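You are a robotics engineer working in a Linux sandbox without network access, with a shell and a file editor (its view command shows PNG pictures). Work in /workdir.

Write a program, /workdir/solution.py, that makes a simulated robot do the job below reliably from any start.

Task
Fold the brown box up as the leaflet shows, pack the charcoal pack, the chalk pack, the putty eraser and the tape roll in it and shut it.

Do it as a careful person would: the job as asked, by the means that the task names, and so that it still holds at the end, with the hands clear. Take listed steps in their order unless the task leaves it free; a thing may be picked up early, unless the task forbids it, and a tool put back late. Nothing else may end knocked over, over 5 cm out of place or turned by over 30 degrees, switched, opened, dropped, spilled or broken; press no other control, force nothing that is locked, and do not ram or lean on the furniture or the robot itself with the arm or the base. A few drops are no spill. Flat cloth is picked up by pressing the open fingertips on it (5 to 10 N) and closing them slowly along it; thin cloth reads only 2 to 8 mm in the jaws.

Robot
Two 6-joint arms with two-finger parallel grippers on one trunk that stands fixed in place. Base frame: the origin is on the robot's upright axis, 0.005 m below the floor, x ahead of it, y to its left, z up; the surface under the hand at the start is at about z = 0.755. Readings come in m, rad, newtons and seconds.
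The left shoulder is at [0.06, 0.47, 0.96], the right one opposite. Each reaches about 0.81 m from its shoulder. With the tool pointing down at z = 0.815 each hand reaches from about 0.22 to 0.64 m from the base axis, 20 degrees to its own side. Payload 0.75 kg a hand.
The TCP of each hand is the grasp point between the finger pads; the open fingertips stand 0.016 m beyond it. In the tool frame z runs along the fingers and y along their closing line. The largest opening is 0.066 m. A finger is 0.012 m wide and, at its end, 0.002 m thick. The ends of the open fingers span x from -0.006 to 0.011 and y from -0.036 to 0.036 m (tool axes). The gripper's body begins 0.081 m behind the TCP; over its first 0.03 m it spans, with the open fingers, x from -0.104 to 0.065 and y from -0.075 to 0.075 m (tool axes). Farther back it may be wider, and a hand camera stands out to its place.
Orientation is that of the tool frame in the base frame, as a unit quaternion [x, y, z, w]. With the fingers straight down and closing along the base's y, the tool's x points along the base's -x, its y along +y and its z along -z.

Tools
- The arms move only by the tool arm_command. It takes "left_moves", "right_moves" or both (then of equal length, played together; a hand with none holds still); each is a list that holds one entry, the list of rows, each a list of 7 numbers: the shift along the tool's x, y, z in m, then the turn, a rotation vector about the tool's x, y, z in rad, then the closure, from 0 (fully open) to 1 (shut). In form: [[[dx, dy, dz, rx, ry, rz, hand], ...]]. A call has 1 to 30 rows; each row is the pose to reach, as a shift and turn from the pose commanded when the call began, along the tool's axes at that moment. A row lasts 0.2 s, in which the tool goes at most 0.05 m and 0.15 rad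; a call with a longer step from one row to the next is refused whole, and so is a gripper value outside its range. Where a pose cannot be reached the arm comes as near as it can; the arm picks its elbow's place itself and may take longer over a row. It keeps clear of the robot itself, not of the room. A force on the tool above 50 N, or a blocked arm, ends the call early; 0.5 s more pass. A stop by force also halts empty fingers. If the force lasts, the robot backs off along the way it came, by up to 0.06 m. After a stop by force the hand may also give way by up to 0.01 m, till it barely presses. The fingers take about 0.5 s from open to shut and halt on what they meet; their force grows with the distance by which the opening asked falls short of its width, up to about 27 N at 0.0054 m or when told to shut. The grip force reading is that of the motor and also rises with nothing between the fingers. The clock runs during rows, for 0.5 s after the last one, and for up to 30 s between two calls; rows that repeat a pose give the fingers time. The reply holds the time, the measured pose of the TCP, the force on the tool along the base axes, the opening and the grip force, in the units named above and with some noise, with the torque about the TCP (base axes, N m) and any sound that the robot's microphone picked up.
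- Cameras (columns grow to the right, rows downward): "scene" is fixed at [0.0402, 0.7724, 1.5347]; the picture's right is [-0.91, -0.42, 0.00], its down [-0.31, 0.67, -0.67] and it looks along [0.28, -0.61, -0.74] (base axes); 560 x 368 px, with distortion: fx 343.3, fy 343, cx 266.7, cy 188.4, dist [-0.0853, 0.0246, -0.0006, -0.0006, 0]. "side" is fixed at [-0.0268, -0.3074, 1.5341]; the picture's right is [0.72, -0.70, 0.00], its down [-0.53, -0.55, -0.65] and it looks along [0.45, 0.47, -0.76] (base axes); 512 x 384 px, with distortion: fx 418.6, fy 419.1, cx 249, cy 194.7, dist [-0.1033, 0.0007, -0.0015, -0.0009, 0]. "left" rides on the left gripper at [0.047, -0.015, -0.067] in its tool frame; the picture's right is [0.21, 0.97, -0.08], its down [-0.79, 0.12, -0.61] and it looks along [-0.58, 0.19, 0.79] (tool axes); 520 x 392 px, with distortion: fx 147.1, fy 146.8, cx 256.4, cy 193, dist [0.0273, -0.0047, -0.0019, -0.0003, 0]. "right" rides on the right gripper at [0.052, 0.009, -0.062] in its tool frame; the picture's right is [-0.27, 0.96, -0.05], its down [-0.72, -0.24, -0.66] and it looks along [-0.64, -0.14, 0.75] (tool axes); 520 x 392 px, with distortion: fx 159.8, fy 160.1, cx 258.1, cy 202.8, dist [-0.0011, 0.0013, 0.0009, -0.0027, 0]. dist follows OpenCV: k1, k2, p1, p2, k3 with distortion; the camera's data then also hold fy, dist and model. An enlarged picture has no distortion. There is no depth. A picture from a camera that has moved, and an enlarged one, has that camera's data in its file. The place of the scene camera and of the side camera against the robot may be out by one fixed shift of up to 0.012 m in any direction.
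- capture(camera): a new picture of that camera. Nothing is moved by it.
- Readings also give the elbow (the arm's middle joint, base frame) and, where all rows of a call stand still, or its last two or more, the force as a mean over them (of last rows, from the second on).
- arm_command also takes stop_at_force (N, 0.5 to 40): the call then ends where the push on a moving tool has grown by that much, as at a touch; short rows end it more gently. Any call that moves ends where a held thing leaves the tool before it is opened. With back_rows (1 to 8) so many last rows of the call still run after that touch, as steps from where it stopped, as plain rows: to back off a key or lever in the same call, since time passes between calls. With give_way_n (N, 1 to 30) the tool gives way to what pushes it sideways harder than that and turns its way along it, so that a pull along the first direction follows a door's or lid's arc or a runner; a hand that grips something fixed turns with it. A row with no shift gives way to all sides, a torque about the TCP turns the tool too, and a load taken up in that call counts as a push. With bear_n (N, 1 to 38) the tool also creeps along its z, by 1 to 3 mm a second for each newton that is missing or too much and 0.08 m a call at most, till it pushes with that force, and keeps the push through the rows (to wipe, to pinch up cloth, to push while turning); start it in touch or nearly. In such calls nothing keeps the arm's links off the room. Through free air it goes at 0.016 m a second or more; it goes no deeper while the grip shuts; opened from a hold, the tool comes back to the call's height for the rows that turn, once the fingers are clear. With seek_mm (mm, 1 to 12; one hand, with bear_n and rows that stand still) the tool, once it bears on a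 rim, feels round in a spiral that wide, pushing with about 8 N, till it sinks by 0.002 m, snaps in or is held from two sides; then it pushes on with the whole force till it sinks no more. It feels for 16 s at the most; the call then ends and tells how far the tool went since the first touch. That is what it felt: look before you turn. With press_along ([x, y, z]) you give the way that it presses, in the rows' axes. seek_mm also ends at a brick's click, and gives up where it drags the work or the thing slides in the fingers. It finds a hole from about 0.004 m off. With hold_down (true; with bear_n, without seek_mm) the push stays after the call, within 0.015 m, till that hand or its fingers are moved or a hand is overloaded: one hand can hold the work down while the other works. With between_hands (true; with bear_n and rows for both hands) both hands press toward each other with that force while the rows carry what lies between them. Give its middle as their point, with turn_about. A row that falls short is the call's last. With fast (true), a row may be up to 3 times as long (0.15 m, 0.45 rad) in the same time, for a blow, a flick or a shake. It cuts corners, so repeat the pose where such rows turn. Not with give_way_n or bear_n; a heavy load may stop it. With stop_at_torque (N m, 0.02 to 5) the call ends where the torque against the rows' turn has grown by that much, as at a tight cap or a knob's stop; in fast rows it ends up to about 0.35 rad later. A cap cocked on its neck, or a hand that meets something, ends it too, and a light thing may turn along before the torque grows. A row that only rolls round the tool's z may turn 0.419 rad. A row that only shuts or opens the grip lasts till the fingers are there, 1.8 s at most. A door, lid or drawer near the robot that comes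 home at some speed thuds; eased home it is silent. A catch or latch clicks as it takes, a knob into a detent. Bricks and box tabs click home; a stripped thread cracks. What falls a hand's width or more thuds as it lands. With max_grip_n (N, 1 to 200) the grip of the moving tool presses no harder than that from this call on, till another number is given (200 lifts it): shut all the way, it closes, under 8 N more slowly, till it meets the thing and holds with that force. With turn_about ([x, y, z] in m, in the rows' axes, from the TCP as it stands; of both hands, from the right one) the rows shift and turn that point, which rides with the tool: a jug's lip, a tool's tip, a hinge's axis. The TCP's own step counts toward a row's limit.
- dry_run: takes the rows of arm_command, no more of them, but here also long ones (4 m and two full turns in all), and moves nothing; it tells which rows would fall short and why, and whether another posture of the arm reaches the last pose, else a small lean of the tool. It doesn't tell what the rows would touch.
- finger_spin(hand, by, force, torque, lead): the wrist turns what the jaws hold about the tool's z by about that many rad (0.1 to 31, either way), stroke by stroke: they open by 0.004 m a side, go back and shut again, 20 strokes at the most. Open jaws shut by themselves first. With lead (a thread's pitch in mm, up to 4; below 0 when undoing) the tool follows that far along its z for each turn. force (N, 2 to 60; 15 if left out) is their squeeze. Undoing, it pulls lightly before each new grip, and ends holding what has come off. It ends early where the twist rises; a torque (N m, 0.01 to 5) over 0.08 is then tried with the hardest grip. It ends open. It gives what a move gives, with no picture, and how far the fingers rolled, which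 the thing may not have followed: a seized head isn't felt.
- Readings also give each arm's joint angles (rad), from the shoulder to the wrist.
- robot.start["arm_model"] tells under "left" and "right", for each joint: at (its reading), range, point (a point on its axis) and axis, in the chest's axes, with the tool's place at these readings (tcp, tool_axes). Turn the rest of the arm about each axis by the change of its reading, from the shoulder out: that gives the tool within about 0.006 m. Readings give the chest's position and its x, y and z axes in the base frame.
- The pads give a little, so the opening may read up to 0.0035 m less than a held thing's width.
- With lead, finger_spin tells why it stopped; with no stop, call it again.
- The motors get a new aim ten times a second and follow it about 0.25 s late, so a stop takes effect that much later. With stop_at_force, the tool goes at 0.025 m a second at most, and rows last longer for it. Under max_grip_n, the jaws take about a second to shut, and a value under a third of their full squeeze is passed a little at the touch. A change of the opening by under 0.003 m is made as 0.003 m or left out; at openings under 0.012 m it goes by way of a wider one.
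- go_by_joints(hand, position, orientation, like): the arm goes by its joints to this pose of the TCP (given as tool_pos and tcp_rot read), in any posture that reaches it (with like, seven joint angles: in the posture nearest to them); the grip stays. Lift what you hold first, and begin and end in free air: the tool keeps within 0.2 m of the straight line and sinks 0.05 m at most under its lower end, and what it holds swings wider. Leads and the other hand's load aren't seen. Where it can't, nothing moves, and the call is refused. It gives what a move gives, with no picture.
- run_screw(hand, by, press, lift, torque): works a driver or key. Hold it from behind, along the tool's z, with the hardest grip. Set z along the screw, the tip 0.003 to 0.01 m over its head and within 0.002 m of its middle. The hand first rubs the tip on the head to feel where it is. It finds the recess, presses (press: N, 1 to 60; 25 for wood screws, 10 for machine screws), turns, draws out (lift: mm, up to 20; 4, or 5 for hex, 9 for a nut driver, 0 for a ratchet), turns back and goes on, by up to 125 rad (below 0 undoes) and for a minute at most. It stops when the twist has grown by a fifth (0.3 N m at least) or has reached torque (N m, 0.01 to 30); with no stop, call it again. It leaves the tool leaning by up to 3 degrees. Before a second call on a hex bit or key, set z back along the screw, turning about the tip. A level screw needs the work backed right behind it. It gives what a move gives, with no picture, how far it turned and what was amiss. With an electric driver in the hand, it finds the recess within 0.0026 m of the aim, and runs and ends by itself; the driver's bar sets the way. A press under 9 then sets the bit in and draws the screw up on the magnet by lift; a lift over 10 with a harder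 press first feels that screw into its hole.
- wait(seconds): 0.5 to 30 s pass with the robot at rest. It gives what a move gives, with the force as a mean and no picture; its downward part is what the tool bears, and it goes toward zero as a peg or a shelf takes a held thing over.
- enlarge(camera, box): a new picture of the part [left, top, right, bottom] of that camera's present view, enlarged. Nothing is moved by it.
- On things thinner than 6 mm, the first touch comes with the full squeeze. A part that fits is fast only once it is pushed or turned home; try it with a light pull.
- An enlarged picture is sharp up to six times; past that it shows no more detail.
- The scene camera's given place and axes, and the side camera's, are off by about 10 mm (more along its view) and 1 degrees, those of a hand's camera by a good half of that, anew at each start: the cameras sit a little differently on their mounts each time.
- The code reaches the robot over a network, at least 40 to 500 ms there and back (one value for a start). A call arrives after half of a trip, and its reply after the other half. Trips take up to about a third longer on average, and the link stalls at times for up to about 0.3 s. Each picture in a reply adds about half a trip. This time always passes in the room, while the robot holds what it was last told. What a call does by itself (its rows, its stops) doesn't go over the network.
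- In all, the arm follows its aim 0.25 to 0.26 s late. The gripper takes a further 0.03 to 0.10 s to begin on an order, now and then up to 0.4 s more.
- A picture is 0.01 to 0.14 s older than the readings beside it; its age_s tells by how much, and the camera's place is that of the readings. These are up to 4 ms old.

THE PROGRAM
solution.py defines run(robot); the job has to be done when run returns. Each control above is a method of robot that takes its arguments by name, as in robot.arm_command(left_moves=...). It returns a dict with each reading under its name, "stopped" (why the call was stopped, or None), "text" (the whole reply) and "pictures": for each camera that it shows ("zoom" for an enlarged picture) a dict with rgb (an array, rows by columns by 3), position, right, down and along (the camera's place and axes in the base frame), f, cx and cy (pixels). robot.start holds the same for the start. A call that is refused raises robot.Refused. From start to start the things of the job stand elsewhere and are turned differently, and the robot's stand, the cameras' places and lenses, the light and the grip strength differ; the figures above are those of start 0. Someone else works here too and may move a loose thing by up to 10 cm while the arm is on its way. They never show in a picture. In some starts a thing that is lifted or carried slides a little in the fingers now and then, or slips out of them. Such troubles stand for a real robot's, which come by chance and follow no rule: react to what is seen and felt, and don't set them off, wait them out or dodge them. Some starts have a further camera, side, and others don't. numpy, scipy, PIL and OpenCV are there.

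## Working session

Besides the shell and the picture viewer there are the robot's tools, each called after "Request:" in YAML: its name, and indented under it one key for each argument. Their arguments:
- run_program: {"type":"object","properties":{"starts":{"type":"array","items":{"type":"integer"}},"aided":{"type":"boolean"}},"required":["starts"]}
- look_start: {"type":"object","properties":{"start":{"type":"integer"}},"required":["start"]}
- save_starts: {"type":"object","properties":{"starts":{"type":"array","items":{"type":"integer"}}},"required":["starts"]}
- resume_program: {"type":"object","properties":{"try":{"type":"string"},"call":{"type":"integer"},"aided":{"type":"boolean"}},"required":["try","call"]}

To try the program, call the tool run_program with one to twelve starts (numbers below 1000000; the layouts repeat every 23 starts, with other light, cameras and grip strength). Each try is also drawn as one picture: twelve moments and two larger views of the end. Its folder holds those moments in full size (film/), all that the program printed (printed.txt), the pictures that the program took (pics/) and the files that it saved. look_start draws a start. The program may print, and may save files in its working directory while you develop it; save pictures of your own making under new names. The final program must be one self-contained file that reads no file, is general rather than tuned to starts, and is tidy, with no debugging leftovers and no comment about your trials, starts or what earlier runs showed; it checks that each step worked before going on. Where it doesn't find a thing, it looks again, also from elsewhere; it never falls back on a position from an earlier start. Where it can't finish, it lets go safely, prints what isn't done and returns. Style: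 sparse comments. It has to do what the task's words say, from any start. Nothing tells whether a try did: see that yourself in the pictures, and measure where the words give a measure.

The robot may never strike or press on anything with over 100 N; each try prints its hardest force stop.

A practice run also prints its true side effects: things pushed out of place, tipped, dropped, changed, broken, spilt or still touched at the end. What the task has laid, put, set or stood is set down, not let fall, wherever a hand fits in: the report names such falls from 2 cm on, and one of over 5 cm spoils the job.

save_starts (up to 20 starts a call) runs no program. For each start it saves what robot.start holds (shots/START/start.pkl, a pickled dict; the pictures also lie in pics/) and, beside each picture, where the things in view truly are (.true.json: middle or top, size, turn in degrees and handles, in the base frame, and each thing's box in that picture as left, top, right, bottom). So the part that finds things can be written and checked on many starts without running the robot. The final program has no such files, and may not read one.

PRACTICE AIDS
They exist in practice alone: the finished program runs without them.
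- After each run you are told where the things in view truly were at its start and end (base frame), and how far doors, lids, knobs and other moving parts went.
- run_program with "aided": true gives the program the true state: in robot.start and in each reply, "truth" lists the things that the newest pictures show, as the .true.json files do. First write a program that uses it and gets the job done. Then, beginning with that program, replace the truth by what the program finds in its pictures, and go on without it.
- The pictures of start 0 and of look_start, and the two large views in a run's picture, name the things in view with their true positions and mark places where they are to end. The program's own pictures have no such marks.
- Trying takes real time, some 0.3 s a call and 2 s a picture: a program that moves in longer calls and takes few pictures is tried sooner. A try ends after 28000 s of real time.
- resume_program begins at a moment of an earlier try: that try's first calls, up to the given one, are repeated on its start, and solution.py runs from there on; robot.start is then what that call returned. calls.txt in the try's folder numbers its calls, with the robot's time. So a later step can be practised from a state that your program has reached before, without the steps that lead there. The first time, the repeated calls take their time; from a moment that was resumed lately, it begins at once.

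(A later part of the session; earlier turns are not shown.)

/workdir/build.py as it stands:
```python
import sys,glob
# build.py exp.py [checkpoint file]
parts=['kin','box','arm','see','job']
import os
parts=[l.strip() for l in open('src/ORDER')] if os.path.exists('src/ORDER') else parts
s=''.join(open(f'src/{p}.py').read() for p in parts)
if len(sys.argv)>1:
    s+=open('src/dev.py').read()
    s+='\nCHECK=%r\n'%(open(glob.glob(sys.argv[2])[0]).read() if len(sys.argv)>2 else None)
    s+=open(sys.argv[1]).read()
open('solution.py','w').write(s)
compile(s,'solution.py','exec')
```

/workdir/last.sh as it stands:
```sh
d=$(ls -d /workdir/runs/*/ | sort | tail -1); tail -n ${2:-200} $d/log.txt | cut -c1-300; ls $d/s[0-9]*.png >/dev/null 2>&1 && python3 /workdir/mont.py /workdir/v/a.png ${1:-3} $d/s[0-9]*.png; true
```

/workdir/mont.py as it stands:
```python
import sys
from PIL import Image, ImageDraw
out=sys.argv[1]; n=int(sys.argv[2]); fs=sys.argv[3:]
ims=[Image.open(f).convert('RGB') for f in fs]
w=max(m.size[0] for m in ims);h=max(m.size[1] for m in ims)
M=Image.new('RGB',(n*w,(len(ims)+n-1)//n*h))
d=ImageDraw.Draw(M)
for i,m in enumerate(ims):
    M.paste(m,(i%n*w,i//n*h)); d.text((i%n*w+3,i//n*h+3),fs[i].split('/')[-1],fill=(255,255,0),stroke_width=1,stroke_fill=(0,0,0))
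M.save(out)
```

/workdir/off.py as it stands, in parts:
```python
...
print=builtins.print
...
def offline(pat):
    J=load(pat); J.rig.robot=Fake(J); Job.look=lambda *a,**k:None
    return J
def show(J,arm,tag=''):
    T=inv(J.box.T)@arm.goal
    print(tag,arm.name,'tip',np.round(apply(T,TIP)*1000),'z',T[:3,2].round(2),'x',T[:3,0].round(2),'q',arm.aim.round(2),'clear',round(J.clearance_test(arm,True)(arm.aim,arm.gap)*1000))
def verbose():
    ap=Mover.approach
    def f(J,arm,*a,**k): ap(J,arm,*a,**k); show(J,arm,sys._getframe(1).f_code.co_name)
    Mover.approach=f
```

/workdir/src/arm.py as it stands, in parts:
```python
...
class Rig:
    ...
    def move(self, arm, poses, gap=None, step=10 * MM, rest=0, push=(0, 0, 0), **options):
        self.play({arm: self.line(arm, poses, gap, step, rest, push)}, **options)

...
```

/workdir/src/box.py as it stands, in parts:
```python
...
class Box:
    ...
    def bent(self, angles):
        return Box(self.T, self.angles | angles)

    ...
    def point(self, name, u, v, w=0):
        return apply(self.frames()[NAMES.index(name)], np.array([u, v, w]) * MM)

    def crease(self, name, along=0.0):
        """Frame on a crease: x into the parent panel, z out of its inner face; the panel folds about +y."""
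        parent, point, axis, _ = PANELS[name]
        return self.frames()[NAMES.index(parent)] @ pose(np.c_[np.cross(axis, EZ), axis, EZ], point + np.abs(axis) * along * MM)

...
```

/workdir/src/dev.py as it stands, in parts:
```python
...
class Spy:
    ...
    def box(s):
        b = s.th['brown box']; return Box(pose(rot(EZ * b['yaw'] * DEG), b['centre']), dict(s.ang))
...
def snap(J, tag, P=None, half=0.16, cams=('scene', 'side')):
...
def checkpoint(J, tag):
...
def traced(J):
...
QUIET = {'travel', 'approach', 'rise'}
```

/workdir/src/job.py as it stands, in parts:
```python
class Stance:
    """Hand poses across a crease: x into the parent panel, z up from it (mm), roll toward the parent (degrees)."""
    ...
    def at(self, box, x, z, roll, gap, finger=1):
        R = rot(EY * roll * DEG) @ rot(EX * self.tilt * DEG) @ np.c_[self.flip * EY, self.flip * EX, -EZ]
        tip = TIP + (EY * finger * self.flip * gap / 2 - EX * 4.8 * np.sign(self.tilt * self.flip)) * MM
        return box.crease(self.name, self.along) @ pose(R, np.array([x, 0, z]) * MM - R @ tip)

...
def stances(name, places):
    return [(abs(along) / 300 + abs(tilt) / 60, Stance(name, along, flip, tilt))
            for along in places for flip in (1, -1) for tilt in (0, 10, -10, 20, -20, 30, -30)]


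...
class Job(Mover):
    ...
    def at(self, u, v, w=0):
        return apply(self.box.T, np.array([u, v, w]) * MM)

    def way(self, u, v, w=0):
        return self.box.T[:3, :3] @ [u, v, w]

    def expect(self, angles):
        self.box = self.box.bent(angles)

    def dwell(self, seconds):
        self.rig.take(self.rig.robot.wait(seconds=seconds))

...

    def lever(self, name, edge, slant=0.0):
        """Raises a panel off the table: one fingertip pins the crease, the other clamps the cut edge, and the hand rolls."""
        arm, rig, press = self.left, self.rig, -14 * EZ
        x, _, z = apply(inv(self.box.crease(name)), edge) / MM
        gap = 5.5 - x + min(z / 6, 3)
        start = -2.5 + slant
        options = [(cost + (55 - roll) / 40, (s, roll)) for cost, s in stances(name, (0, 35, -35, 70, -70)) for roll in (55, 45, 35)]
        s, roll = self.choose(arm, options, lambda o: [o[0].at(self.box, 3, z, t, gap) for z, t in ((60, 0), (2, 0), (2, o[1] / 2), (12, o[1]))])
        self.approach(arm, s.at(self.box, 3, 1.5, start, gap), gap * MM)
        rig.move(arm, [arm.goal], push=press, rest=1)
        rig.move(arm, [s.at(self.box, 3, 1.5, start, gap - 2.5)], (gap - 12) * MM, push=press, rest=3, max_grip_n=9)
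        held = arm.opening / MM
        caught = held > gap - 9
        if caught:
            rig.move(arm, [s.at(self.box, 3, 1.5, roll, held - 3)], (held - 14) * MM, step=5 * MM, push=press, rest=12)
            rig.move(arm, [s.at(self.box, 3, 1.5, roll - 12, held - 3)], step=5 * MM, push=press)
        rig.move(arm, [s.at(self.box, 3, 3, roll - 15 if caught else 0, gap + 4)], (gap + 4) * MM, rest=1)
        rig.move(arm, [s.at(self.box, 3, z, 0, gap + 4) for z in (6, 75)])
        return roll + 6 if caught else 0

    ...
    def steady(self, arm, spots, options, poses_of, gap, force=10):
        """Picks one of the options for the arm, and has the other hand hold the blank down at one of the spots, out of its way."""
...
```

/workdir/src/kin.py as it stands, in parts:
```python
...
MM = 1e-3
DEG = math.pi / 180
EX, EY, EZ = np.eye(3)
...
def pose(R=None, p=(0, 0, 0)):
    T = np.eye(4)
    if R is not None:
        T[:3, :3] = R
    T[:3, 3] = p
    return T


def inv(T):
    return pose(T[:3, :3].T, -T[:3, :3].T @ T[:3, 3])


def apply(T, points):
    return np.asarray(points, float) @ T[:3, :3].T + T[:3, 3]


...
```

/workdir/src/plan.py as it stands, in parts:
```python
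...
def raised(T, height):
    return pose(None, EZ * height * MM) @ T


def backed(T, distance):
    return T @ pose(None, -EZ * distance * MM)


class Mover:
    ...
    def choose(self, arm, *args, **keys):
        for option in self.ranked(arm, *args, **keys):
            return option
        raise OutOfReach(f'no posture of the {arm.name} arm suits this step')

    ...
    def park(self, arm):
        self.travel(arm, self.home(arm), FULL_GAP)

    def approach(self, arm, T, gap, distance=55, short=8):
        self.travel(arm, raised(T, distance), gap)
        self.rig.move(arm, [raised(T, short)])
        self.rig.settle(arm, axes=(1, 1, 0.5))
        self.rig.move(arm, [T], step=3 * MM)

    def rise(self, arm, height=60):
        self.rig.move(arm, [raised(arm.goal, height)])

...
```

```bash
cd /workdir && python3 - <<'EOF'
s=open('src/job.py').read()
s=s.replace("def lever(self, name, edge, slant=0.0):","def lever(self, name, edge, places=(0, 35, -35, 70, -70)):")
s=s.replace("start = -2.5 + slant","start = -2.5").replace("for cost, s in stances(name, (0, 35, -35, 70, -70)) for roll in (55, 45, 35)]","for cost, s in stances(name, places) for roll in (55, 45, 35)]")
s+='''
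    def curled(self, front, rest):
        return self.box.bent({'front': front, 'top': 0.54 * rest, 'inner': 0.46 * rest})

    def curl_front(self):
        """The right hand pushes the front wall up and over by the inner wall, and pins it there."""
        arm, rig = self.right, self.rig
        first = self.box.angles['top'] + self.box.angles['inner']
        stages = np.array([(0, first), (4, first + 12), (14, 54), (28, 61), (42, 68), (56, 75), (70, 83), (82, 92), (94, 102)])
        local = inv(self.box.crease('front'))

        def path(option):
            s, rolls = option
            poses = []
            for (front, rest), roll in zip(stages, np.linspace(*rolls, len(stages))):
                x, _, z = apply(local, self.curled(front, rest).point('inner', 0, -192, -1.5)) / MM
                slope = max(front + rest, 113 + roll) * DEG
                poses.append(s.at(self.box, x + 16 * math.cos(slope) - math.sin(slope), max(z - 16 * math.sin(slope), 4), roll, 0))
            ahead = pose(None, self.way(0, -14 * MM)) @ poses[0]
            return [raised(ahead, 50), ahead] + poses

        options = [(abs(tilt) / 100 + abs(along + 76) / 200 + abs(a + 45) / 100 + abs(b + 45) / 100, (Stance('front', along, flip, tilt), (a, b)))
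                   for along in (-76, -50) for flip in (1, -1) for tilt in (0, 12, -12, 24, -24) for a, b in ((-45, -45), (-35, -45), (-35, -58))]
        self.park(self.left)
        option = self.steady(arm, [self.at(u, v, 1.5) for u in (-30, 30) for v in (20, 60)], options, path, 0, 14)
        poses = path(option)
        self.approach(arm, poses[1], 0)
        for T in poses[2:]:
            rig.move(arm, [T], step=5 * MM)
        rig.move(arm, [arm.goal], push=self.way(0, 1.5, -3.5), rest=1)
        self.box = self.curled(90, stages[-1, 1])
        self.dwell(5)
        self.rise(self.left, 80)

    def lock_front(self):
        arm, rig = self.left, self.rig

        def astride(s, angle, radius=29):
            """The inner fingertip on the inner wall as it hangs at this angle below level, the outer one at the front wall."""
            a = angle * DEG
            x, z = 6.5 + radius * math.cos(a) + 1.5 * math.sin(a), 48.5 - angle / 26 - radius * math.sin(a) + 1.5 * math.cos(a)
            gap = x + 1.5 + max(0, 25 - angle) / 5
            return s.at(self.box, x, z, 0, gap), gap * MM

        s = self.choose(arm, stances('front', (0, 20, 40, 60)), lambda s: [raised(astride(s, 0)[0], 40), astride(s, 30)[0], astride(s, 90)[0]], 40 * MM)
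        T, gap = astride(s, 0)
        self.approach(arm, T, gap, 40)
        poses, gaps = zip(*[astride(s, a) for a in range(10, 91, 5)])
        rig.move(arm, poses[:6], gaps[:6], step=3 * MM, push=-3 * EZ, max_grip_n=200)
        rig.move(self.right, [raised(backed(self.right.goal, 30), 25)])
        self.park(self.right)
        for i in (6, 10, 14):
            rig.move(arm, poses[i:i + 4], gaps[i:i + 4], step=3 * MM, push=-3 * EZ)
        rig.move(arm, [arm.goal], 2 * MM, push=-6 * EZ, rest=6)
        rig.move(arm, [arm.goal], 26 * MM, rest=2)
        self.rise(arm, 70)
        self.expect({'front': 90, 'top': 90, 'inner': 90})
        self.look(['front', 'top', 'inner'])
'''
open('src/job.py','w').write(s)
EOF
cat > t1.py <<'EOF'
exec(open('off.py').read())
verbose()
for y in (0.23,0.27,0.31):
    J=offline('runs/019*/ck_ears.txt'); J.park(J.left); J.box.T[1,3]=y
    g=J.lever('top',J.box.point('inner',0,-192),(0,)); print(g)
    J.box=J.curled(0,30)
    J.curl_front(); show(J,J.right); J.lock_front()
print(J.rig.robot.n,J.rig.robot.rows)
EOF
time python3 t1.py
```

```text
lever left tip [  -0. -167.   -1.] z [ 0.    0.06 -1.  ] x [-1. -0. -0.] q [ 0.87  0.94  1.07 -0.04  1.17  0.88] clear 31
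61
steady left tip [-30.  60.   1.] z [-0.  0. -1.] x [-0.87  0.49  0.  ] q [ 0.51  0.47  2.02 -0.    0.65  0.  ] clear 35
curl_front right tip [ -76. -196.    8.] z [ 0.    0.71 -0.71] x [-1.  0.  0.] q [ 0.9   0.78  1.65  1.47  0.46 -0.4 ] clear 26
 right tip [-76. -60.  42.] z [-0.    0.71 -0.71] x [-1. -0. -0.] q [1.05 1.03 0.97 0.73 0.55 0.54] clear 56
lock_front left tip [ 55. -82.  52.] z [-0.34  0.   -0.94] x [-0.94 -0.    0.34] q [0.59 1.03 0.76 0.19 1.65 0.57] clear 6
lever left tip [   0. -167.   -1.] z [-0.    0.06 -1.  ] x [-1. -0.  0.] q [ 0.82  0.84  1.28 -0.04  1.06  0.84] clear 31
61
steady left tip [-30.  60.   2.] z [-0.  0. -1.] x [-0.92  0.4   0.  ] q [0.41 0.43 2.09 0.   0.62 0.  ] clear 34
curl_front right tip [ -71. -199.    8.] z [ 0.21  0.56 -0.8 ] x [-0.98  0.12 -0.17] q [1.05 0.81 1.49 0.43 0.23 0.73] clear 29
 right tip [-71. -61.  43.] z [ 0.21  0.69 -0.69] x [-0.98  0.15 -0.15] q [1.15 1.13 0.77 0.22 0.45 1.08] clear 52
lock_front left tip [ 55. -82.  51.] z [-0.17  0.   -0.98] x [-0.98 -0.    0.17] q [0.56 0.79 1.2  0.1  1.3  0.53] clear 15
lever left tip [   0. -167.   -1.] z [ 0.    0.06 -1.  ] x [-1.  0. -0.] q [ 0.76  0.76  1.45 -0.05  0.98  0.79] clear 31
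61Traceback (most recent call last):
  File "/workdir/t1.py", line 7, in <module>
    J.curl_front(); show(J,J.right); J.lock_front()
    ~~~~~~~~~~~~^^
  File "<string>", line 950, in curl_front
  File "<string>", line 898, in steady
OutOfReach: the hands are in each other's way

real	0m2.704s
user	0m2.578s
sys	0m0.125s
```

```bash
cd /workdir && cat > src/e2.py <<'EOF'
Job.look=true_look
def experiment(J,rig,L,R,spy):
    traced(J); QUIET.add('lever')
    J.lever('top',J.box.point('inner',0,-192),(0,)); J.box=J.curled(0,30); J.look(['top','inner'])
    checkpoint(J,'lev')
    J.curl_front(); snap(J,'pin')
    checkpoint(J,'pin')
    J.lock_front()
    snap(J,'end')
    checkpoint(J,'front')
EOF
python3 build.py src/e2.py 'runs/019*/ck_ears.txt'
```

```text
(no output)
```

Request:
resume_program:
  try: "019_start2"
  call: 190
  aided: true

```text
start 2: the program ran to its end; ended at 526 s after 59 calls; force stops 0; side effects: kit box front is still touched; kit box inner is still touched; kit box right side is still touched; picture: runs/020_start2/film.png
truly, at the start (base frame, m): brown box middle [0.425, 0.055, 0.745], turned -12.0 degrees; charcoal pack middle [0.48, -0.273, 0.76], turned 85.0 degrees; brown box inside top [0.426, 0.057, 0.746], turned -12.0 degrees; chalk pack middle [0.393, -0.245, 0.76], turned -92.0 degrees; putty eraser middle [0.332, -0.24, 0.759], turned -142.0 degrees; tape roll middle [0.276, -0.197, 0.76], turned 174.0 degrees; brown box left side middle [0.314, 0.078, 0.745], turned to 0.0 degrees (shut 90.0, open 0.0); brown box left front ear middle [0.289, -0.041, 0.745], turned to -0.0 degrees (shut 90.0, open 0.0); brown box front wall middle [0.401, -0.062, 0.745], turned to -0.0 degrees (shut 90.0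, open 0.0); brown box wall top middle [0.396, -0.087, 0.745], turned to 0.0 degrees (shut 90.0, open 0.0); brown box inner wall middle [0.391, -0.112, 0.745], turned to 0.0 degrees (shut 90.0, open 0.0); brown box left back ear middle [0.338, 0.194, 0.745], turned to 0.0 degrees (shut 90.0, open 0.0); brown box back wall middle [0.45, 0.172, 0.745], turned to -0.0 degrees (shut 90.0, open 0.0); brown box right side middle [0.537, 0.032, 0.745], turned to 0.0 degrees (shut 90.0, open 0.0); red drape middle [0.322, -0.421, 0.762], its own corners [[0.293, -0.4, 0.744], [0.235, -0.459, 0.76], [0.382, -0.494, 0.744], [0.361, -0.339, 0.744]], 28% lying open; brown box right front ear middle [0.512, -0.087, 0.745], turned to -0.0 degrees (shut 90.0, open 0.0)
truly, at the end (base frame, m): brown box middle [0.413, 0.223, 0.787], turned 0.0 degrees; charcoal pack middle [0.48, -0.273, 0.76], turned 85.0 degrees; brown box inside top [0.413, 0.225, 0.788], turned 0.0 degrees; chalk pack middle [0.393, -0.245, 0.76], turned -92.0 degrees; putty eraser middle [0.332, -0.24, 0.759], turned -142.0 degrees; tape roll middle [0.276, -0.197, 0.76], turned 174.0 degrees; brown box right front ear middle [0.47, 0.132, 0.832], turned to 89.3 degrees (shut 90.0, open 0.0); brown box inner wall middle [0.405, 0.146, 0.827], turned to 102.2 degrees (shut 90.0, open 0.0); brown box front wall middle [0.407, 0.128, 0.82], turned to 87.5 degrees (shut 90.0, open 0.0); brown box wall top middle [0.402, 0.133, 0.844], turned to 45.6 degrees (shut 90.0, open 0.0); brown box right side middle [0.5, 0.225, 0.825], turned to 87.3 degrees (shut 90.0, open 0.0); brown box left front ear middle [0.344, 0.133, 0.809], turned to 89.3 degrees (shut 90.0, open 0.0); brown box left side middle [0.318, 0.226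, 0.793], turned to 87.3 degrees (shut 90.0, open 0.0); brown box right back ear middle [0.503, 0.343, 0.812], turned to -1.1 degrees (shut 90.0, open 0.0); brown box back wall middle [0.416, 0.341, 0.774], turned to 1.3 degrees (shut 90.0, open 0.0); brown box left back ear middle [0.32, 0.344, 0.779], turned to -1.1 degrees (shut 90.0, open 0.0)
truly, parts that move: brown box left side turns from 90 (shut) to 0 (open) degrees: 0 at the start, 0 to 87.7 on the way, 87.3 at the end; brown box left front ear turns from 90 (shut) to 0 (open) degrees: -0 at the start, -2.2 to 148.7 on the way, 89.3 at the end; brown box front wall turns from 90 (shut) to 0 (open) degrees: -0 at the start, -5.3 to 91.5 on the way, 87.5 at the end; brown box wall top turns from 90 (shut) to 0 (open) degrees: 0 at the start, 0 to 59.5 on the way, 45.6 at the end; brown box inner wall turns from 90 (shut) to 0 (open) degrees: 0 at the start, 0 to 119.9 on the way, 102.2 at the end; brown box left back ear turns from 90 (shut) to 0 (open) degrees: 0 at the start, -1.1 to 0 on the way, -1.1 at the end; brown box back wall turns from 90 (shut) to 0 (open) degrees: -0 at the start, -1.3 to 1.3 on the way, 1.3 at the end; brown box right side turns from 90 (shut) to 0 (open) degrees: 0 at the start, 0 to 92.4 on the way, 87.3 at the end
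```

```bash
cd /workdir && ./last.sh 2
```

```text
#204 LOOK [412, 233] -1 inner=5 top=19 fe+=88 fe-=89 s+=82 s-=81
CHECKPOINT lev call 204
#210 steady:9 l e[-3,3,0] g18 [-27.3,57.4,1.6] F[15,-6,18] o0.0 box [412,233,745] -1 t0 s-=81 fe-=89 s+=82 fe+=88
#214 curl_front:24 r e[0,0,1] g17 [-76.0,-184.0,3.4] F[-6,-12,7] o0.0 box [412,233,745] -1 t0 top=19 inner=5 s-=81 fe-=89 s+=82 fe+=88
#215 curl_front:24 r e[0,2,2] g17 [-75.7,-178.8,15.7] F[1,-3,-7] o0.0 box [412,233,745] -1 t0 front=3 top=23 inner=7 s-=81 fe-=89 s+=82 fe+=88
#216 curl_front:24 r e[0,2,2] g17 [-75.7,-159.6,38.7] F[-2,-3,-8] o0.0 box [412,233,745] -1 t0 front=11 top=39 inner=15 s-=81 fe-=89 s+=82 fe+=88
#217 curl_front:24 r e[0,2,3] g17 [-75.9,-144.8,52.0] F[-8,-18,5] o0.0 box [412,233,745] -1 t0 front=22 top=47 inner=15 s-=81 fe-=89 s+=82 fe+=88
#218 curl_front:24 r e[-1,2,1] g17 [-74.6,-126.4,62.2] F[-9,-17,5] o0.0 box [412,233,745] -1 t0 front=38 top=52 inner=15 s-=81 fe-=89 s+=82 fe+=88
#219 curl_front:24 r e[-3,2,-2] g17 [-73.3,-106.5,67.6] F[-8,-18,4] o0.0 box [412,233,745] -1 t0 front=58 top=49 inner=14 s-=81 fe-=89 s+=82 fe+=88
#220 curl_front:24 r e[-2,0,-5] g17 [-73.5,-85.6,67.7] F[-8,-17,7] o0.0 box [412,233,745] -1 t0 front=76 top=49 inner=14 s-=81 fe-=89 s+=82 fe+=88
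#221 curl_front:24 r e[-2,-2,-9] g17 [-73.5,-68.8,62.8] F[-9,-17,8] o0.0 box [412,233,745] -1 t0 front=91 top=49 inner=14 s-=81 fe-=98 s+=82 fe+=97
#222 curl_front:24 r e[-4,-1,-11] g17 [-72.3,-59.4,53.1] F[-7,-19,10] o0.0 box [412,234,745] -1 t0 front=92 top=48 inner=41 s-=82 fe-=98 s+=82 fe+=100
#223 curl_front:25 r e[-4,-1,-9] g18 [-72.2,-59.2,51.6] F[0,-8,10] o0.0 box [412,234,745] -1 t0 front=91 top=48 inner=43 s-=82 fe-=98 s+=82 fe+=100
CHECKPOINT pin call 227
#232 lock_front:14 l e[-1,0,-5] g2 [56.8,-81.5,38.0] F[-22,15,11] o33.8 box [410,233,745] 0 t0 front=89 top=53 inner=65 s-=84 fe-=92 s+=84 fe+=92
#233 lock_front:15 r e[0,1,2] g18 [-75.8,-82.6,86.3] F[9,20,-7] o0.0 box [410,233,745] 0 t0 front=88 top=55 inner=69 s-=85 fe-=91 s+=85 fe+=91
  #235 ! stopped in row 4 (left hand): the held thing left the tool; the commanded pose is now the measured one
#236 lock_front:18 l e[-2,4,-4] g1 [57.5,-89.3,28.7] F[9,-5,12] o26.6 box [410,234,745] 0 t0 front=88 top=53 inner=95 s-=86 fe-=89 s+=86 fe+=89
  #237 ! stopped in row 4 (left hand): the held thing left the tool; the commanded pose is now the measured one
  #238 ! stopped in row 1 (left hand): the held thing left the tool; the commanded pose is now the measured one
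#239 lock_front:18 l e[-2,0,-3] g2 [57.6,-90.0,22.2] F[-22,15,9] o16.9 box [410,233,745] 0 t0 front=89 top=56 inner=108 s-=87 fe-=90 s+=87 fe+=90
#240 lock_front:18 l e[-2,-1,-3] g4 [57.3,-92.6,20.4] F[-25,19,11] o9.7 box [410,234,745] -1 t0 front=90 top=58 inner=119 s-=88 fe-=90 s+=88 fe+=90
#241 lock_front:19 l e[-2,0,-2] g20 [57.6,-93.3,20.0] F[1,3,18] o8.3 box [410,234,746] -1 t1 front=91 top=60 inner=120 s-=88 fe-=90 s+=88 fe+=90
#242 lock_front:20 l e[-1,0,-1] g0 [56.9,-93.0,18.5] F[14,-7,-1] o26.6 box [411,227,745] -1 t0 front=88 top=48 inner=103 s-=88 fe-=89 s+=88 fe+=89
#247 LOOK [413, 223] 0 fe+=89 inner=102 front=88 top=46 s+=87 fe-=89 s-=87
CHECKPOINT front call 249
CHECKPOINT end call 249
```

View /workdir/v/a.png

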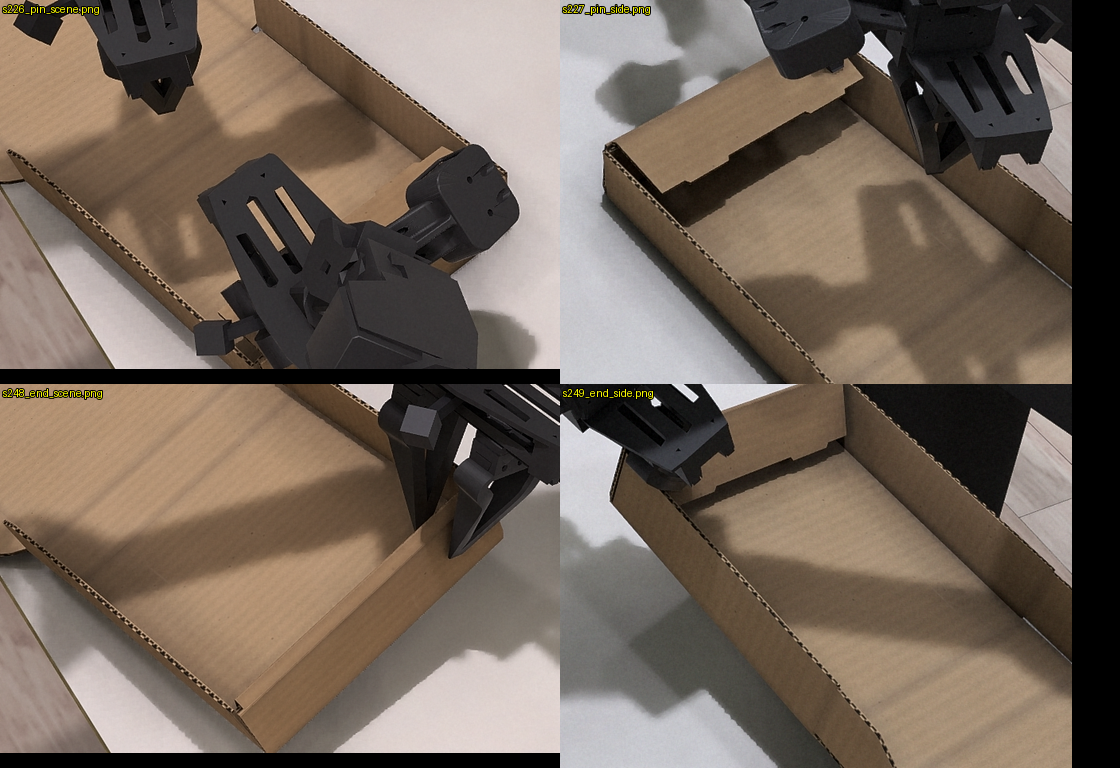

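```bash
cd /workdir && python3 - <<'EOF'
s=open('src/job.py').read()
s=s.replace("'top': 0.54 * rest, 'inner': 0.46 * rest","'top': 0.77 * rest, 'inner': 0.23 * rest")
s=s.replace("(14, 54), (28, 61), (42, 68), (56, 75), (70, 83), (82, 92), (94, 102)]","(14, 52), (28, 60), (42, 66), (56, 72), (70, 78), (81, 84), (90, 90)]")
s=s.replace('''        for T in poses[2:]:
            rig.move(arm, [T], step=5 * MM)
        rig.move(arm, [arm.goal], push=self.way(0, 1.5, -3.5), rest=1)
''','''        rig.move(arm, poses[2:7], step=5 * MM, push=self.way(0, 2, 1))
        rig.move(arm, poses[7:], step=5 * MM, push=self.way(0, 1.5, -3.5), rest=1)
''')
old=s[s.index('    def lock_front'):]
new='''    def lock_front(self):
        arm, rig = self.left, self.rig

        def astride(s, angle, radius=29):
            """The inner fingertip on the inner wall as it hangs at this angle below level, the outer one at the front wall."""
            a = angle * DEG
            x, z = 7 + radius * math.cos(a) + 1.5 * math.sin(a), 45.5 - radius * math.sin(a) + 1.5 * math.cos(a)
            gap = x + 1.5 + max(0, 30 - angle) / 4
            return s.at(self.box, x, z, max(0, 18 - 0.6 * angle), gap), gap * MM

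        def flat(s, roll=0):
            return s.at(self.box, 36, 46.5, roll, 25)

        s = self.choose(arm, stances('front', (0, 20, 40, 60)), lambda s: [raised(flat(s), 40), flat(s)], 25 * MM)
        self.approach(arm, raised(flat(s), 3), 25 * MM, 40)
        rig.move(arm, [flat(s)], push=-8 * EZ, rest=1)
        rig.move(self.right, [raised(backed(self.right.goal, 30), 25)])
        self.park(self.right)
        rig.move(arm, [flat(s)], push=-15 * EZ, rest=1)
        rig.move(arm, [flat(s)], push=-22 * EZ, rest=1)
        self.dwell(5)
        rig.move(arm, [flat(s, 18)], step=3 * MM, push=-4 * EZ)
        poses, gaps = zip(*[astride(s, a) for a in range(0, 91, 5)])
        rig.move(arm, poses[:1], gaps[:1], step=2 * MM, push=-4 * EZ, max_grip_n=200)
        for i in (1, 7, 13):
            rig.move(arm, poses[i:i + 6], gaps[i:i + 6], step=3 * MM, push=-4 * EZ)
        rig.move(arm, [arm.goal], 2 * MM, push=-6 * EZ, rest=6)
        rig.move(arm, [s.at(self.box, 38, 20, 0, 44)], 44 * MM, step=3 * MM, rest=2)
        self.rise(arm, 70)
        self.expect({'front': 90, 'top': 90, 'inner': 90})
        self.look(['front', 'top', 'inner'])
'''
s=s.replace(old,new)
open('src/job.py','w').write(s)
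EOF
cat > src/e2.py <<'EOF'
Job.look=true_look
def experiment(J,rig,L,R,spy):
    traced(J); QUIET.add('lever')
    J.curl_front()
    checkpoint(J,'pin')
    J.lock_front()
    snap(J,'end')
    checkpoint(J,'front')
EOF
sed -i 's/(0.23,0.27,0.31)/(0.233,)/' t1.py; python3 t1.py && python3 build.py src/e2.py 'runs/020*/ck_lev.txt'
```

```text
lever left tip [   0. -167.   -1.] z [ 0.    0.06 -1.  ] x [-1.  0.  0.] q [ 0.86  0.93  1.09 -0.04  1.16  0.88] clear 31
61
steady left tip [-30.  60.   1.] z [-0.  0. -1.] x [-0.88  0.48  0.  ] q [ 0.5   0.47  2.02 -0.    0.65 -0.  ] clear 34
curl_front right tip [ -76. -195.    8.] z [-0.    0.71 -0.71] x [-1. -0.  0.] q [ 0.91  0.78  1.64  1.46  0.45 -0.38] clear 27
 right tip [-76. -62.  49.] z [ 0.    0.71 -0.71] x [-1. -0. -0.] q [1.05 1.02 0.96 0.72 0.56 0.55] clear 57
lock_front left tip [ 55. -73.  51.] z [-0.34 -0.   -0.94] x [ 0.94 -0.   -0.34] q [ 0.57  0.97  0.87  0.19  1.6  -2.59] clear 8
39 301
```

Request:
resume_program:
  try: "020_start2"
  call: 204
  aided: true

```text
start 2: the program ran to its end; ended at 519 s after 29 calls; force stops 1, the hardest at 50 N; side effects: kit box inner is still touched; picture: runs/021_start2/film.png
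truly, at the start (base frame, m): brown box middle [0.425, 0.055, 0.745], turned -12.0 degrees; charcoal pack middle [0.48, -0.273, 0.76], turned 85.0 degrees; brown box inside top [0.426, 0.057, 0.746], turned -12.0 degrees; chalk pack middle [0.393, -0.245, 0.76], turned -92.0 degrees; putty eraser middle [0.332, -0.24, 0.759], turned -142.0 degrees; tape roll middle [0.276, -0.197, 0.76], turned 174.0 degrees; brown box left side middle [0.314, 0.078, 0.745], turned to 0.0 degrees (shut 90.0, open 0.0); brown box left front ear middle [0.289, -0.041, 0.745], turned to -0.0 degrees (shut 90.0, open 0.0); brown box front wall middle [0.401, -0.062, 0.745], turned to -0.0 degrees (shut 90.0, open 0.0); brown box wall top middle [0.396, -0.087, 0.745], turned to 0.0 degrees (shut 90.0, open 0.0); brown box inner wall middle [0.391, -0.112, 0.745], turned to 0.0 degrees (shut 90.0, open 0.0); brown box left back ear middle [0.338, 0.194, 0.745], turned to 0.0 degrees (shut 90.0, open 0.0); brown box back wall middle [0.45, 0.172, 0.745], turned to -0.0 degrees (shut 90.0, open 0.0); brown box right side middle [0.537, 0.032, 0.745], turned to 0.0 degrees (shut 90.0, open 0.0); red drape middle [0.322, -0.421, 0.762], its own corners [[0.293, -0.4, 0.744], [0.235, -0.459, 0.76], [0.382, -0.494, 0.744], [0.361, -0.339, 0.744]], 28% lying open; brown box right front ear middle [0.512, -0.087, 0.745], turned to -0.0 degrees (shut 90.0, open 0.0)
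truly, at the end (base frame, m): brown box middle [0.418, 0.227, 0.745], turned 0.0 degrees; charcoal pack middle [0.48, -0.273, 0.76], turned 85.0 degrees; brown box inside top [0.418, 0.229, 0.746], turned 0.0 degrees; chalk pack middle [0.393, -0.245, 0.76], turned -92.0 degrees; putty eraser middle [0.332, -0.24, 0.759], turned -142.0 degrees; tape roll middle [0.276, -0.197, 0.76], turned 174.0 degrees; brown box right front ear middle [0.5, 0.158, 0.77], turned to 149.8 degrees (shut 90.0, open 0.0); brown box wall top middle [0.418, 0.14, 0.79], turned to 68.2 degrees (shut 90.0, open 0.0); brown box inner wall middle [0.418, 0.165, 0.792], turned to 12.1 degrees (shut 90.0, open 0.0); brown box front wall middle [0.418, 0.134, 0.767], turned to 97.0 degrees (shut 90.0, open 0.0); brown box right side middle [0.514, 0.227, 0.767], turned to 79.6 degrees (shut 90.0, open 0.0); brown box left front ear middle [0.337, 0.159, 0.77], turned to 149.8 degrees (shut 90.0, open 0.0); brown box left side middle [0.323, 0.228, 0.767], turned to 79.6 degrees (shut 90.0, open 0.0); brown box right back ear middle [0.515, 0.346, 0.767], turned to -1.1 degrees (shut 90.0, open 0.0); brown box back wall middle [0.419, 0.347, 0.745], turned to 0.0 degrees (shut 90.0, open 0.0); brown box left back ear middle [0.323, 0.347, 0.767], turned to -1.1 degrees (shut 90.0, open 0.0)
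truly, parts that move: brown box left side turns from 90 (shut) to 0 (open) degrees: 0 at the start, 0 to 81.3 on the way, 79.6 at the end; brown box left front ear turns from 90 (shut) to 0 (open) degrees: -0 at the start, -0 to 150.6 on the way, 149.8 at the end; brown box front wall turns from 90 (shut) to 0 (open) degrees: -0 at the start, -0.8 to 100.7 on the way, 97 at the end; brown box wall top turns from 90 (shut) to 0 (open) degrees: 0 at the start, 0 to 68.2 on the way, 68.2 at the end; brown box inner wall turns from 90 (shut) to 0 (open) degrees: 0 at the start, 0 to 18.2 on the way, 12.1 at the end; brown box left back ear turns from 90 (shut) to 0 (open) degrees: 0 at the start, -1.1 to 0 on the way, -1.1 at the end; brown box back wall turns from 90 (shut) to 0 (open) degrees: -0 at the start, -0 to 0.2 on the way, 0 at the end; brown box right side turns from 90 (shut) to 0 (open) degrees: 0 at the start, 0 to 81.8 on the way, 79.6 at the end
```

```bash
cd /workdir && ./last.sh 2
```

```text
#212 steady:9 l e[1,-1,0] g17 [-30.8,60.9,1.6] F[2,-2,20] o0.0 box [412,233,745] -1 t0 s-=81 fe-=89 s+=82 fe+=88
#217 curl_front:23 r e[2,-2,-3] g18 [-78.0,-121.1,67.1] F[-8,-17,4] o0.0 box [412,233,745] -1 t0 front=45 top=47 inner=15 s-=81 fe-=89 s+=82 fe+=88
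#218 curl_front:24 r e[1,2,-3] g17 [-77.0,-64.7,52.1] F[-14,-33,16] o0.0 box [413,234,745] -1 t0 front=99 top=62 inner=12 s-=77 fe-=141 s+=78 fe+=149
CHECKPOINT pin call 220
#224 lock_front:15 l e[0,0,-4] g1 [55.9,-73.0,52.4] F[5,-3,20] o25.6 box [413,235,745] -1 t0 front=101 top=60 inner=12 s-=75 fe-=146 s+=75 fe+=146
#225 lock_front:16 r e[-1,2,0] g17 [-75.5,-85.2,95.0] F[10,19,-7] o0.0 box [413,235,745] -1 t0 front=100 top=61 inner=12 s-=75 fe-=146 s+=75 fe+=146
#227 lock_front:18 l e[0,1,-4] g2 [55.7,-73.7,51.7] F[16,-10,29] o25.9 box [413,235,745] -1 t0 front=100 top=62 inner=12 s-=76 fe-=148 s+=76 fe+=148
#228 lock_front:19 l e[0,1,-3] g1 [55.8,-73.8,51.3] F[9,-6,34] o25.9 box [413,235,745] -1 t0 front=100 top=63 inner=12 s-=77 fe-=148 s+=77 fe+=148
#230 lock_front:21 l e[0,1,-4] g0 [55.5,-72.9,55.7] F[21,-10,1] o24.8 box [413,235,745] -1 t0 front=98 top=66 inner=12 s-=78 fe-=150 s+=78 fe+=150
#231 lock_front:23 l e[0,0,-3] g0 [55.9,-81.3,59.1] F[-20,11,9] o45.0 box [413,236,745] -1 t0 front=98 top=65 inner=12 s-=78 fe-=149 s+=78 fe+=149
#232 lock_front:25 l e[-2,0,-17] g3 [57.7,-80.8,50.8] F[-29,19,22] o36.4 box [414,235,745] -1 t0 front=98 top=67 inner=12 s-=79 fe-=150 s+=79 fe+=150
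  #233 ! stops so far: 1, the hardest at 50 N | stopped in row 6 (left hand): the force on the tool passed its limit at 50 N (the readings are from after the stop); the commanded pose is now the measured one
#233 lock_front:25 l e[-7,-4,-28] g0 [62.4,-82.2,50.9] F[-12,8,3] o24.5 box [418,227,745] 0 t0 front=97 top=68 inner=12 s-=80 fe-=150 s+=80 fe+=150
  rig.move(arm, poses[i:i + 6], gaps[i:i + 6], step=3 * MM, push=-4 * EZ)
    ~~~~~~~~^^^^^^^^^^^^^^^^^^^^^^^^^^^^^^^^^^^^^^^^^^^^^^^^^^^^^^^^^^^^^^^
  File "solution.py", line 425, in move
    self.play({arm: self.line(arm, poses, gap, step, rest, push)}, **options)
    ~~~~~~~~~^^^^^^^^^^^^^^^^^^^^^^^^^^^^^^^^^^^^^^^^^^^^^^^^^^^^^^^^^^^^^^^^
  File "solution.py", line 1112, in f
    try: play(s, tracks, **k)
         ~~~~^^^^^^^^^^^^^^^^
  File "solution.py", line 410, in play
    raise Stopped(reply['stopped'])
<run_path>.Stopped: stopped in row 6 (left hand): the force on the tool passed its limit at 50 N (the readings are from after the stop); the commanded pose is now the measured one

CHECKPOINT end call 233
```

```bash
cd /workdir && python3 - <<'EOF'
s=open('src/job.py').read()
s=s.replace("(42, 66), (56, 72), (70, 78), (81, 84), (90, 90)]","(42, 66), (53, 72), (62, 79), (68, 86), (72, 95)]")
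s=s.replace("push=self.way(0, 1.5, -3.5), rest=1)","push=-3.5 * EZ, rest=1)").replace("x + 16 * math.cos(slope) - math.sin(slope), max(z - 16 *","x + 19 * math.cos(slope) - math.sin(slope), max(z - 19 *")
s=s.replace('''        self.box = self.curled(90, stages[-1, 1])
        self.dwell(5)
        self.rise(self.left, 80)
''','''        self.box = self.curled(*stages[-1])
        self.rise(self.left, 80)
        self.look(['front', 'top', 'inner'])
''')
old=s[s.index('        def flat(s'):s.index('        self.dwell(5)\n        rig.move(arm, [flat(s, 18)]')]
new='''        def flat(s, roll=0, front=90):
            return s.at(self.box, 36 - 45 * math.cos(front * DEG), 46.5, roll, 25)

        front = self.box.angles['front']
        s = self.choose(arm, stances('front', (0, 20, 40, 60)), lambda s: [raised(flat(s, 0, front), h) for h in (40, 0)], 25 * MM)
        self.approach(arm, raised(flat(s, 0, front), 3), 25 * MM, 40, 20)
        rig.move(arm, [flat(s, 0, front)], push=-8 * EZ, rest=1)
        rig.move(self.right, [raised(backed(self.right.goal, 30), 25)])
        self.park(self.right)
        rig.move(arm, [arm.goal], push=-14 * EZ, rest=1)
        rig.move(arm, [flat(s)], step=2 * MM, push=self.way(0, 3, -14), rest=1)
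'''
s=s.replace(old,new)
open('src/job.py','w').write(s)
EOF
python3 t1.py && python3 build.py src/e2.py 'runs/020*/ck_lev.txt'
```

```text
lever left tip [   0. -167.   -1.] z [ 0.    0.06 -1.  ] x [-1.  0.  0.] q [ 0.86  0.93  1.09 -0.04  1.16  0.88] clear 31
61
steady left tip [-30.  60.   1.] z [-0.  0. -1.] x [-0.88  0.48  0.  ] q [ 0.5   0.47  2.02 -0.    0.65 -0.  ] clear 34
curl_front right tip [ -76. -194.    6.] z [ 0.    0.71 -0.71] x [-1.  0.  0.] q [ 0.91  0.79  1.63  1.47  0.45 -0.39] clear 24
 right tip [-76. -81.  54.] z [-0.    0.71 -0.71] x [-1. -0. -0.] q [1.04 0.95 1.1  0.79 0.53 0.45] clear 70
lock_front left tip [ 55. -87.  51.] z [-0.34  0.   -0.94] x [ 0.94  0.   -0.34] q [ 0.59  1.01  0.79  0.19  1.63 -2.56] clear 8
38 305
```

Request:
resume_program:
  try: "020_start2"
  call: 204
  aided: true

```text
start 2: the program ran to its end; ended at 526 s after 42 calls; force stops 0; side effects: none; picture: runs/022_start2/film.png
truly, at the start (base frame, m): brown box middle [0.425, 0.055, 0.745], turned -12.0 degrees; charcoal pack middle [0.48, -0.273, 0.76], turned 85.0 degrees; brown box inside top [0.426, 0.057, 0.746], turned -12.0 degrees; chalk pack middle [0.393, -0.245, 0.76], turned -92.0 degrees; putty eraser middle [0.332, -0.24, 0.759], turned -142.0 degrees; tape roll middle [0.276, -0.197, 0.76], turned 174.0 degrees; brown box left side middle [0.314, 0.078, 0.745], turned to 0.0 degrees (shut 90.0, open 0.0); brown box left front ear middle [0.289, -0.041, 0.745], turned to -0.0 degrees (shut 90.0, open 0.0); brown box front wall middle [0.401, -0.062, 0.745], turned to -0.0 degrees (shut 90.0, open 0.0); brown box wall top middle [0.396, -0.087, 0.745], turned to 0.0 degrees (shut 90.0, open 0.0); brown box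 inner wall middle [0.391, -0.112, 0.745], turned to 0.0 degrees (shut 90.0, open 0.0); brown box left back ear middle [0.338, 0.194, 0.745], turned to 0.0 degrees (shut 90.0, open 0.0); brown box back wall middle [0.45, 0.172, 0.745], turned to -0.0 degrees (shut 90.0, open 0.0); brown box right side middle [0.537, 0.032, 0.745], turned to 0.0 degrees (shut 90.0, open 0.0); red drape middle [0.322, -0.421, 0.762], its own corners [[0.293, -0.4, 0.744], [0.235, -0.459, 0.76], [0.382, -0.494, 0.744], [0.361, -0.339, 0.744]], 28% lying open; brown box right front ear middle [0.512, -0.087, 0.745], turned to -0.0 degrees (shut 90.0, open 0.0)
truly, at the end (base frame, m): brown box middle [0.41, 0.26, 0.745], turned -3.0 degrees; charcoal pack middle [0.48, -0.273, 0.76], turned 85.0 degrees; brown box inside top [0.41, 0.261, 0.746], turned -3.0 degrees; chalk pack middle [0.393, -0.245, 0.76], turned -92.0 degrees; putty eraser middle [0.332, -0.24, 0.759], turned -142.0 degrees; tape roll middle [0.276, -0.197, 0.76], turned 174.0 degrees; brown box inner wall middle [0.403, 0.151, 0.808], turned to 8.1 degrees (shut 90.0, open 0.0); brown box right front ear middle [0.471, 0.162, 0.771], turned to 88.6 degrees (shut 90.0, open 0.0); brown box wall top middle [0.403, 0.139, 0.785], turned to 54.3 degrees (shut 90.0, open 0.0); brown box front wall middle [0.403, 0.151, 0.764], turned to 55.6 degrees (shut 90.0, open 0.0); brown box right side middle [0.505, 0.254, 0.767], turned to 81.8 degrees (shut 90.0, open 0.0); brown box left front ear middle [0.338, 0.17, 0.771], turned to 88.8 degrees (shut 90.0, open 0.0); brown box left side middle [0.315, 0.265, 0.767], turned to 81.3 degrees (shut 90.0, open 0.0); brown box right back ear middle [0.512, 0.372, 0.767], turned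 to -1.1 degrees (shut 90.0, open 0.0); brown box back wall middle [0.417, 0.379, 0.745], turned to 0.0 degrees (shut 90.0, open 0.0); brown box left back ear middle [0.322, 0.384, 0.767], turned to -1.1 degrees (shut 90.0, open 0.0)
truly, parts that move: brown box left side turns from 90 (shut) to 0 (open) degrees: 0 at the start, 0 to 91.7 on the way, 81.3 at the end; brown box left front ear turns from 90 (shut) to 0 (open) degrees: -0 at the start, -0 to 134.1 on the way, 88.8 at the end; brown box front wall turns from 90 (shut) to 0 (open) degrees: -0 at the start, -0 to 97.3 on the way, 55.6 at the end; brown box wall top turns from 90 (shut) to 0 (open) degrees: 0 at the start, 0 to 95.3 on the way, 54.3 at the end; brown box inner wall turns from 90 (shut) to 0 (open) degrees: 0 at the start, 0 to 22.1 on the way, 8.1 at the end; brown box left back ear turns from 90 (shut) to 0 (open) degrees: 0 at the start, -1.1 to 0 on the way, -1.1 at the end; brown box back wall turns from 90 (shut) to 0 (open) degrees: -0 at the start, -3.4 to 0.2 on the way, 0 at the end; brown box right side turns from 90 (shut) to 0 (open) degrees: 0 at the start, 0 to 91.7 on the way, 81.8 at the end
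```

```bash
cd /workdir && ./last.sh 2
```

```text
#210 steady:9 l e[-1,1,0] g18 [-28.7,58.5,1.7] F[11,-4,17] o0.0 box [412,233,745] -1 t0 s-=81 fe-=89 s+=82 fe+=88
#214 curl_front:23 r e[3,-3,-4] g17 [-79.4,-120.9,64.6] F[-9,-17,5] o0.0 box [412,234,745] -1 t0 front=51 top=40 inner=13 s-=81 fe-=89 s+=82 fe+=88
#215 curl_front:24 r e[-1,3,1] g16 [-75.6,-84.4,52.9] F[-10,-23,11] o0.0 box [412,234,745] -1 t0 front=97 top=39 inner=8 s-=77 fe-=134 s+=80 fe+=149
#220 LOOK [412, 236] -1 fe-=121 top=32 inner=7 front=97 s-=73 s+=76 fe+=131
CHECKPOINT pin call 220
#227 lock_front:16 l e[-2,-3,-2] g3 [57.3,-64.7,49.6] F[13,-2,23] o26.3 box [417,233,745] -4 t0 front=91 top=66 inner=22 s-=84 fe-=118 s+=85 fe+=114
#228 lock_front:17 r e[1,1,0] g17 [-76.9,-106.8,99.7] F[10,17,-8] o0.0 box [417,233,745] -4 t0 front=90 top=76 inner=16 s-=87 fe-=117 s+=87 fe+=113
#230 lock_front:19 l e[-2,-2,2] g0 [57.2,-65.9,44.8] F[12,-2,22] o24.1 box [417,233,745] -4 t0 front=91 top=82 inner=16 s-=92 fe-=118 s+=91 fe+=113
#231 lock_front:20 l e[-2,-8,2] g0 [57.1,-65.5,44.9] F[-16,9,17] o25.2 box [417,233,745] -4 t0 front=91 top=82 inner=16 s-=92 fe-=118 s+=91 fe+=113
#233 lock_front:22 l e[2,0,2] g0 [53.9,-72.5,49.5] F[19,-8,0] o25.2 box [415,232,745] -5 t0 front=82 top=84 inner=18 s-=89 fe-=103 s+=89 fe+=100
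#234 lock_front:24 l e[3,-1,6] g0 [52.1,-80.9,48.8] F[-6,5,6] o45.4 box [413,232,745] -5 t0 front=84 top=86 inner=17 s-=90 fe-=101 s+=90 fe+=99
#235 lock_front:26 l e[2,9,-13] g0 [53.9,-90.3,46.0] F[-19,14,19] o33.5 box [414,231,747] -5 t1 front=79 top=95 inner=9 s-=90 fe-=89 s+=90 fe+=89
#236 lock_front:26 l e[1,10,-24] g4 [54.6,-96.8,45.9] F[-22,18,29] o25.6 box [414,230,751] -5 t4 front=79 top=93 inner=14 back=-2 s-=90 fe-=89 s+=90 fe+=89
#237 lock_front:26 l e[0,10,-29] g14 [55.3,-103.4,46.0] F[-26,21,32] o16.2 box [414,229,754] -5 t5 front=79 top=91 inner=18 back=-3 s-=90 fe-=89 s+=90 fe+=89
#238 lock_front:27 l e[0,11,-29] g12 [56.1,-104.9,46.3] F[-12,10,34] o7.9 box [415,229,750] -5 t3 front=78 top=93 inner=14 back=-3 s-=90 fe-=89 s+=90 fe+=89
#239 lock_front:28 l e[-1,17,-22] g0 [57.4,-97.7,42.5] F[21,-19,8] o42.5 box [415,235,745] -5 t0 front=89 top=90 inner=16 s-=92 fe-=101 s+=92 fe+=101
#244 LOOK [410, 260] -3 inner=8 fe+=89 top=54 front=56 s+=82 fe-=89 s-=81
CHECKPOINT front call 246
CHECKPOINT end call 246
```

```bash
cd /workdir && python3 - <<'EOF'
s=open('src/job.py').read()
s=s.replace("'top': 0.77 * rest, 'inner': 0.23 * rest","'top': 0.83 * rest, 'inner': 0.17 * rest")
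import re
s=re.sub(r"stages = np.array\(.*\n","stages = np.array([(0, first), (4, 72), (14, 80), (28, 85), (42, 90), (54, 94), (64, 97), (72, 100), (80, 102)])\n",s)
s=s.replace("push=self.way(0, 2, 1))","push=self.way(0, 1.5, -1))")
s=s.replace("def astride(s, angle, radius=29):","def astride(s, angle, radius=28):")
s=s.replace("gap = x + 1.5 + max(0, 30 - angle) / 4","gap = x + 1.5 + np.clip(60 - angle, 0, 20)")
s=s.replace("return s.at(self.box, 36 - 45","return s.at(self.box, 35 - 45")
open('src/job.py','w').write(s)
EOF
cat > src/e2.py <<'EOF'
Job.look=true_look
def experiment(J,rig,L,R,spy):
    traced(J)
    for i in range(2):
        g=J.lever('top',J.box.point('inner',0,-192),(0,)); J.box=J.curled(0,0.5*(g+J.box.angles['top']+J.box.angles['inner'])); J.look(['top','inner'])
    checkpoint(J,'lev')
    J.curl_front()
    checkpoint(J,'pin')
    J.lock_front()
    snap(J,'end')
    checkpoint(J,'front')
EOF
sed -i 's/curled(0,30)/curled(0,55)/' t1.py; python3 t1.py && python3 build.py src/e2.py 'runs/020*/ck_lev.txt'
```

```text
lever left tip [   0. -167.   -1.] z [ 0.    0.06 -1.  ] x [-1.  0.  0.] q [ 0.86  0.93  1.09 -0.04  1.16  0.88] clear 31
61
steady left tip [-30.  60.   1.] z [-0.  0. -1.] x [-0.88  0.48  0.  ] q [ 0.5   0.47  2.02 -0.    0.65 -0.  ] clear 34
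curl_front right tip [ -76. -180.   22.] z [-0.    0.71 -0.71] x [-1. -0.  0.] q [ 0.93  0.77  1.59  1.35  0.45 -0.24] clear 41
 right tip [-76. -73.  47.] z [-0.    0.71 -0.71] x [-1. -0.  0.] q [1.04 0.99 1.04 0.77 0.54 0.49] clear 62
lock_front left tip [ 55. -82.  51.] z [-0.34  0.   -0.94] x [ 0.94 -0.   -0.34] q [ 0.59  1.    0.82  0.19  1.62 -2.57] clear 10
38 299
```

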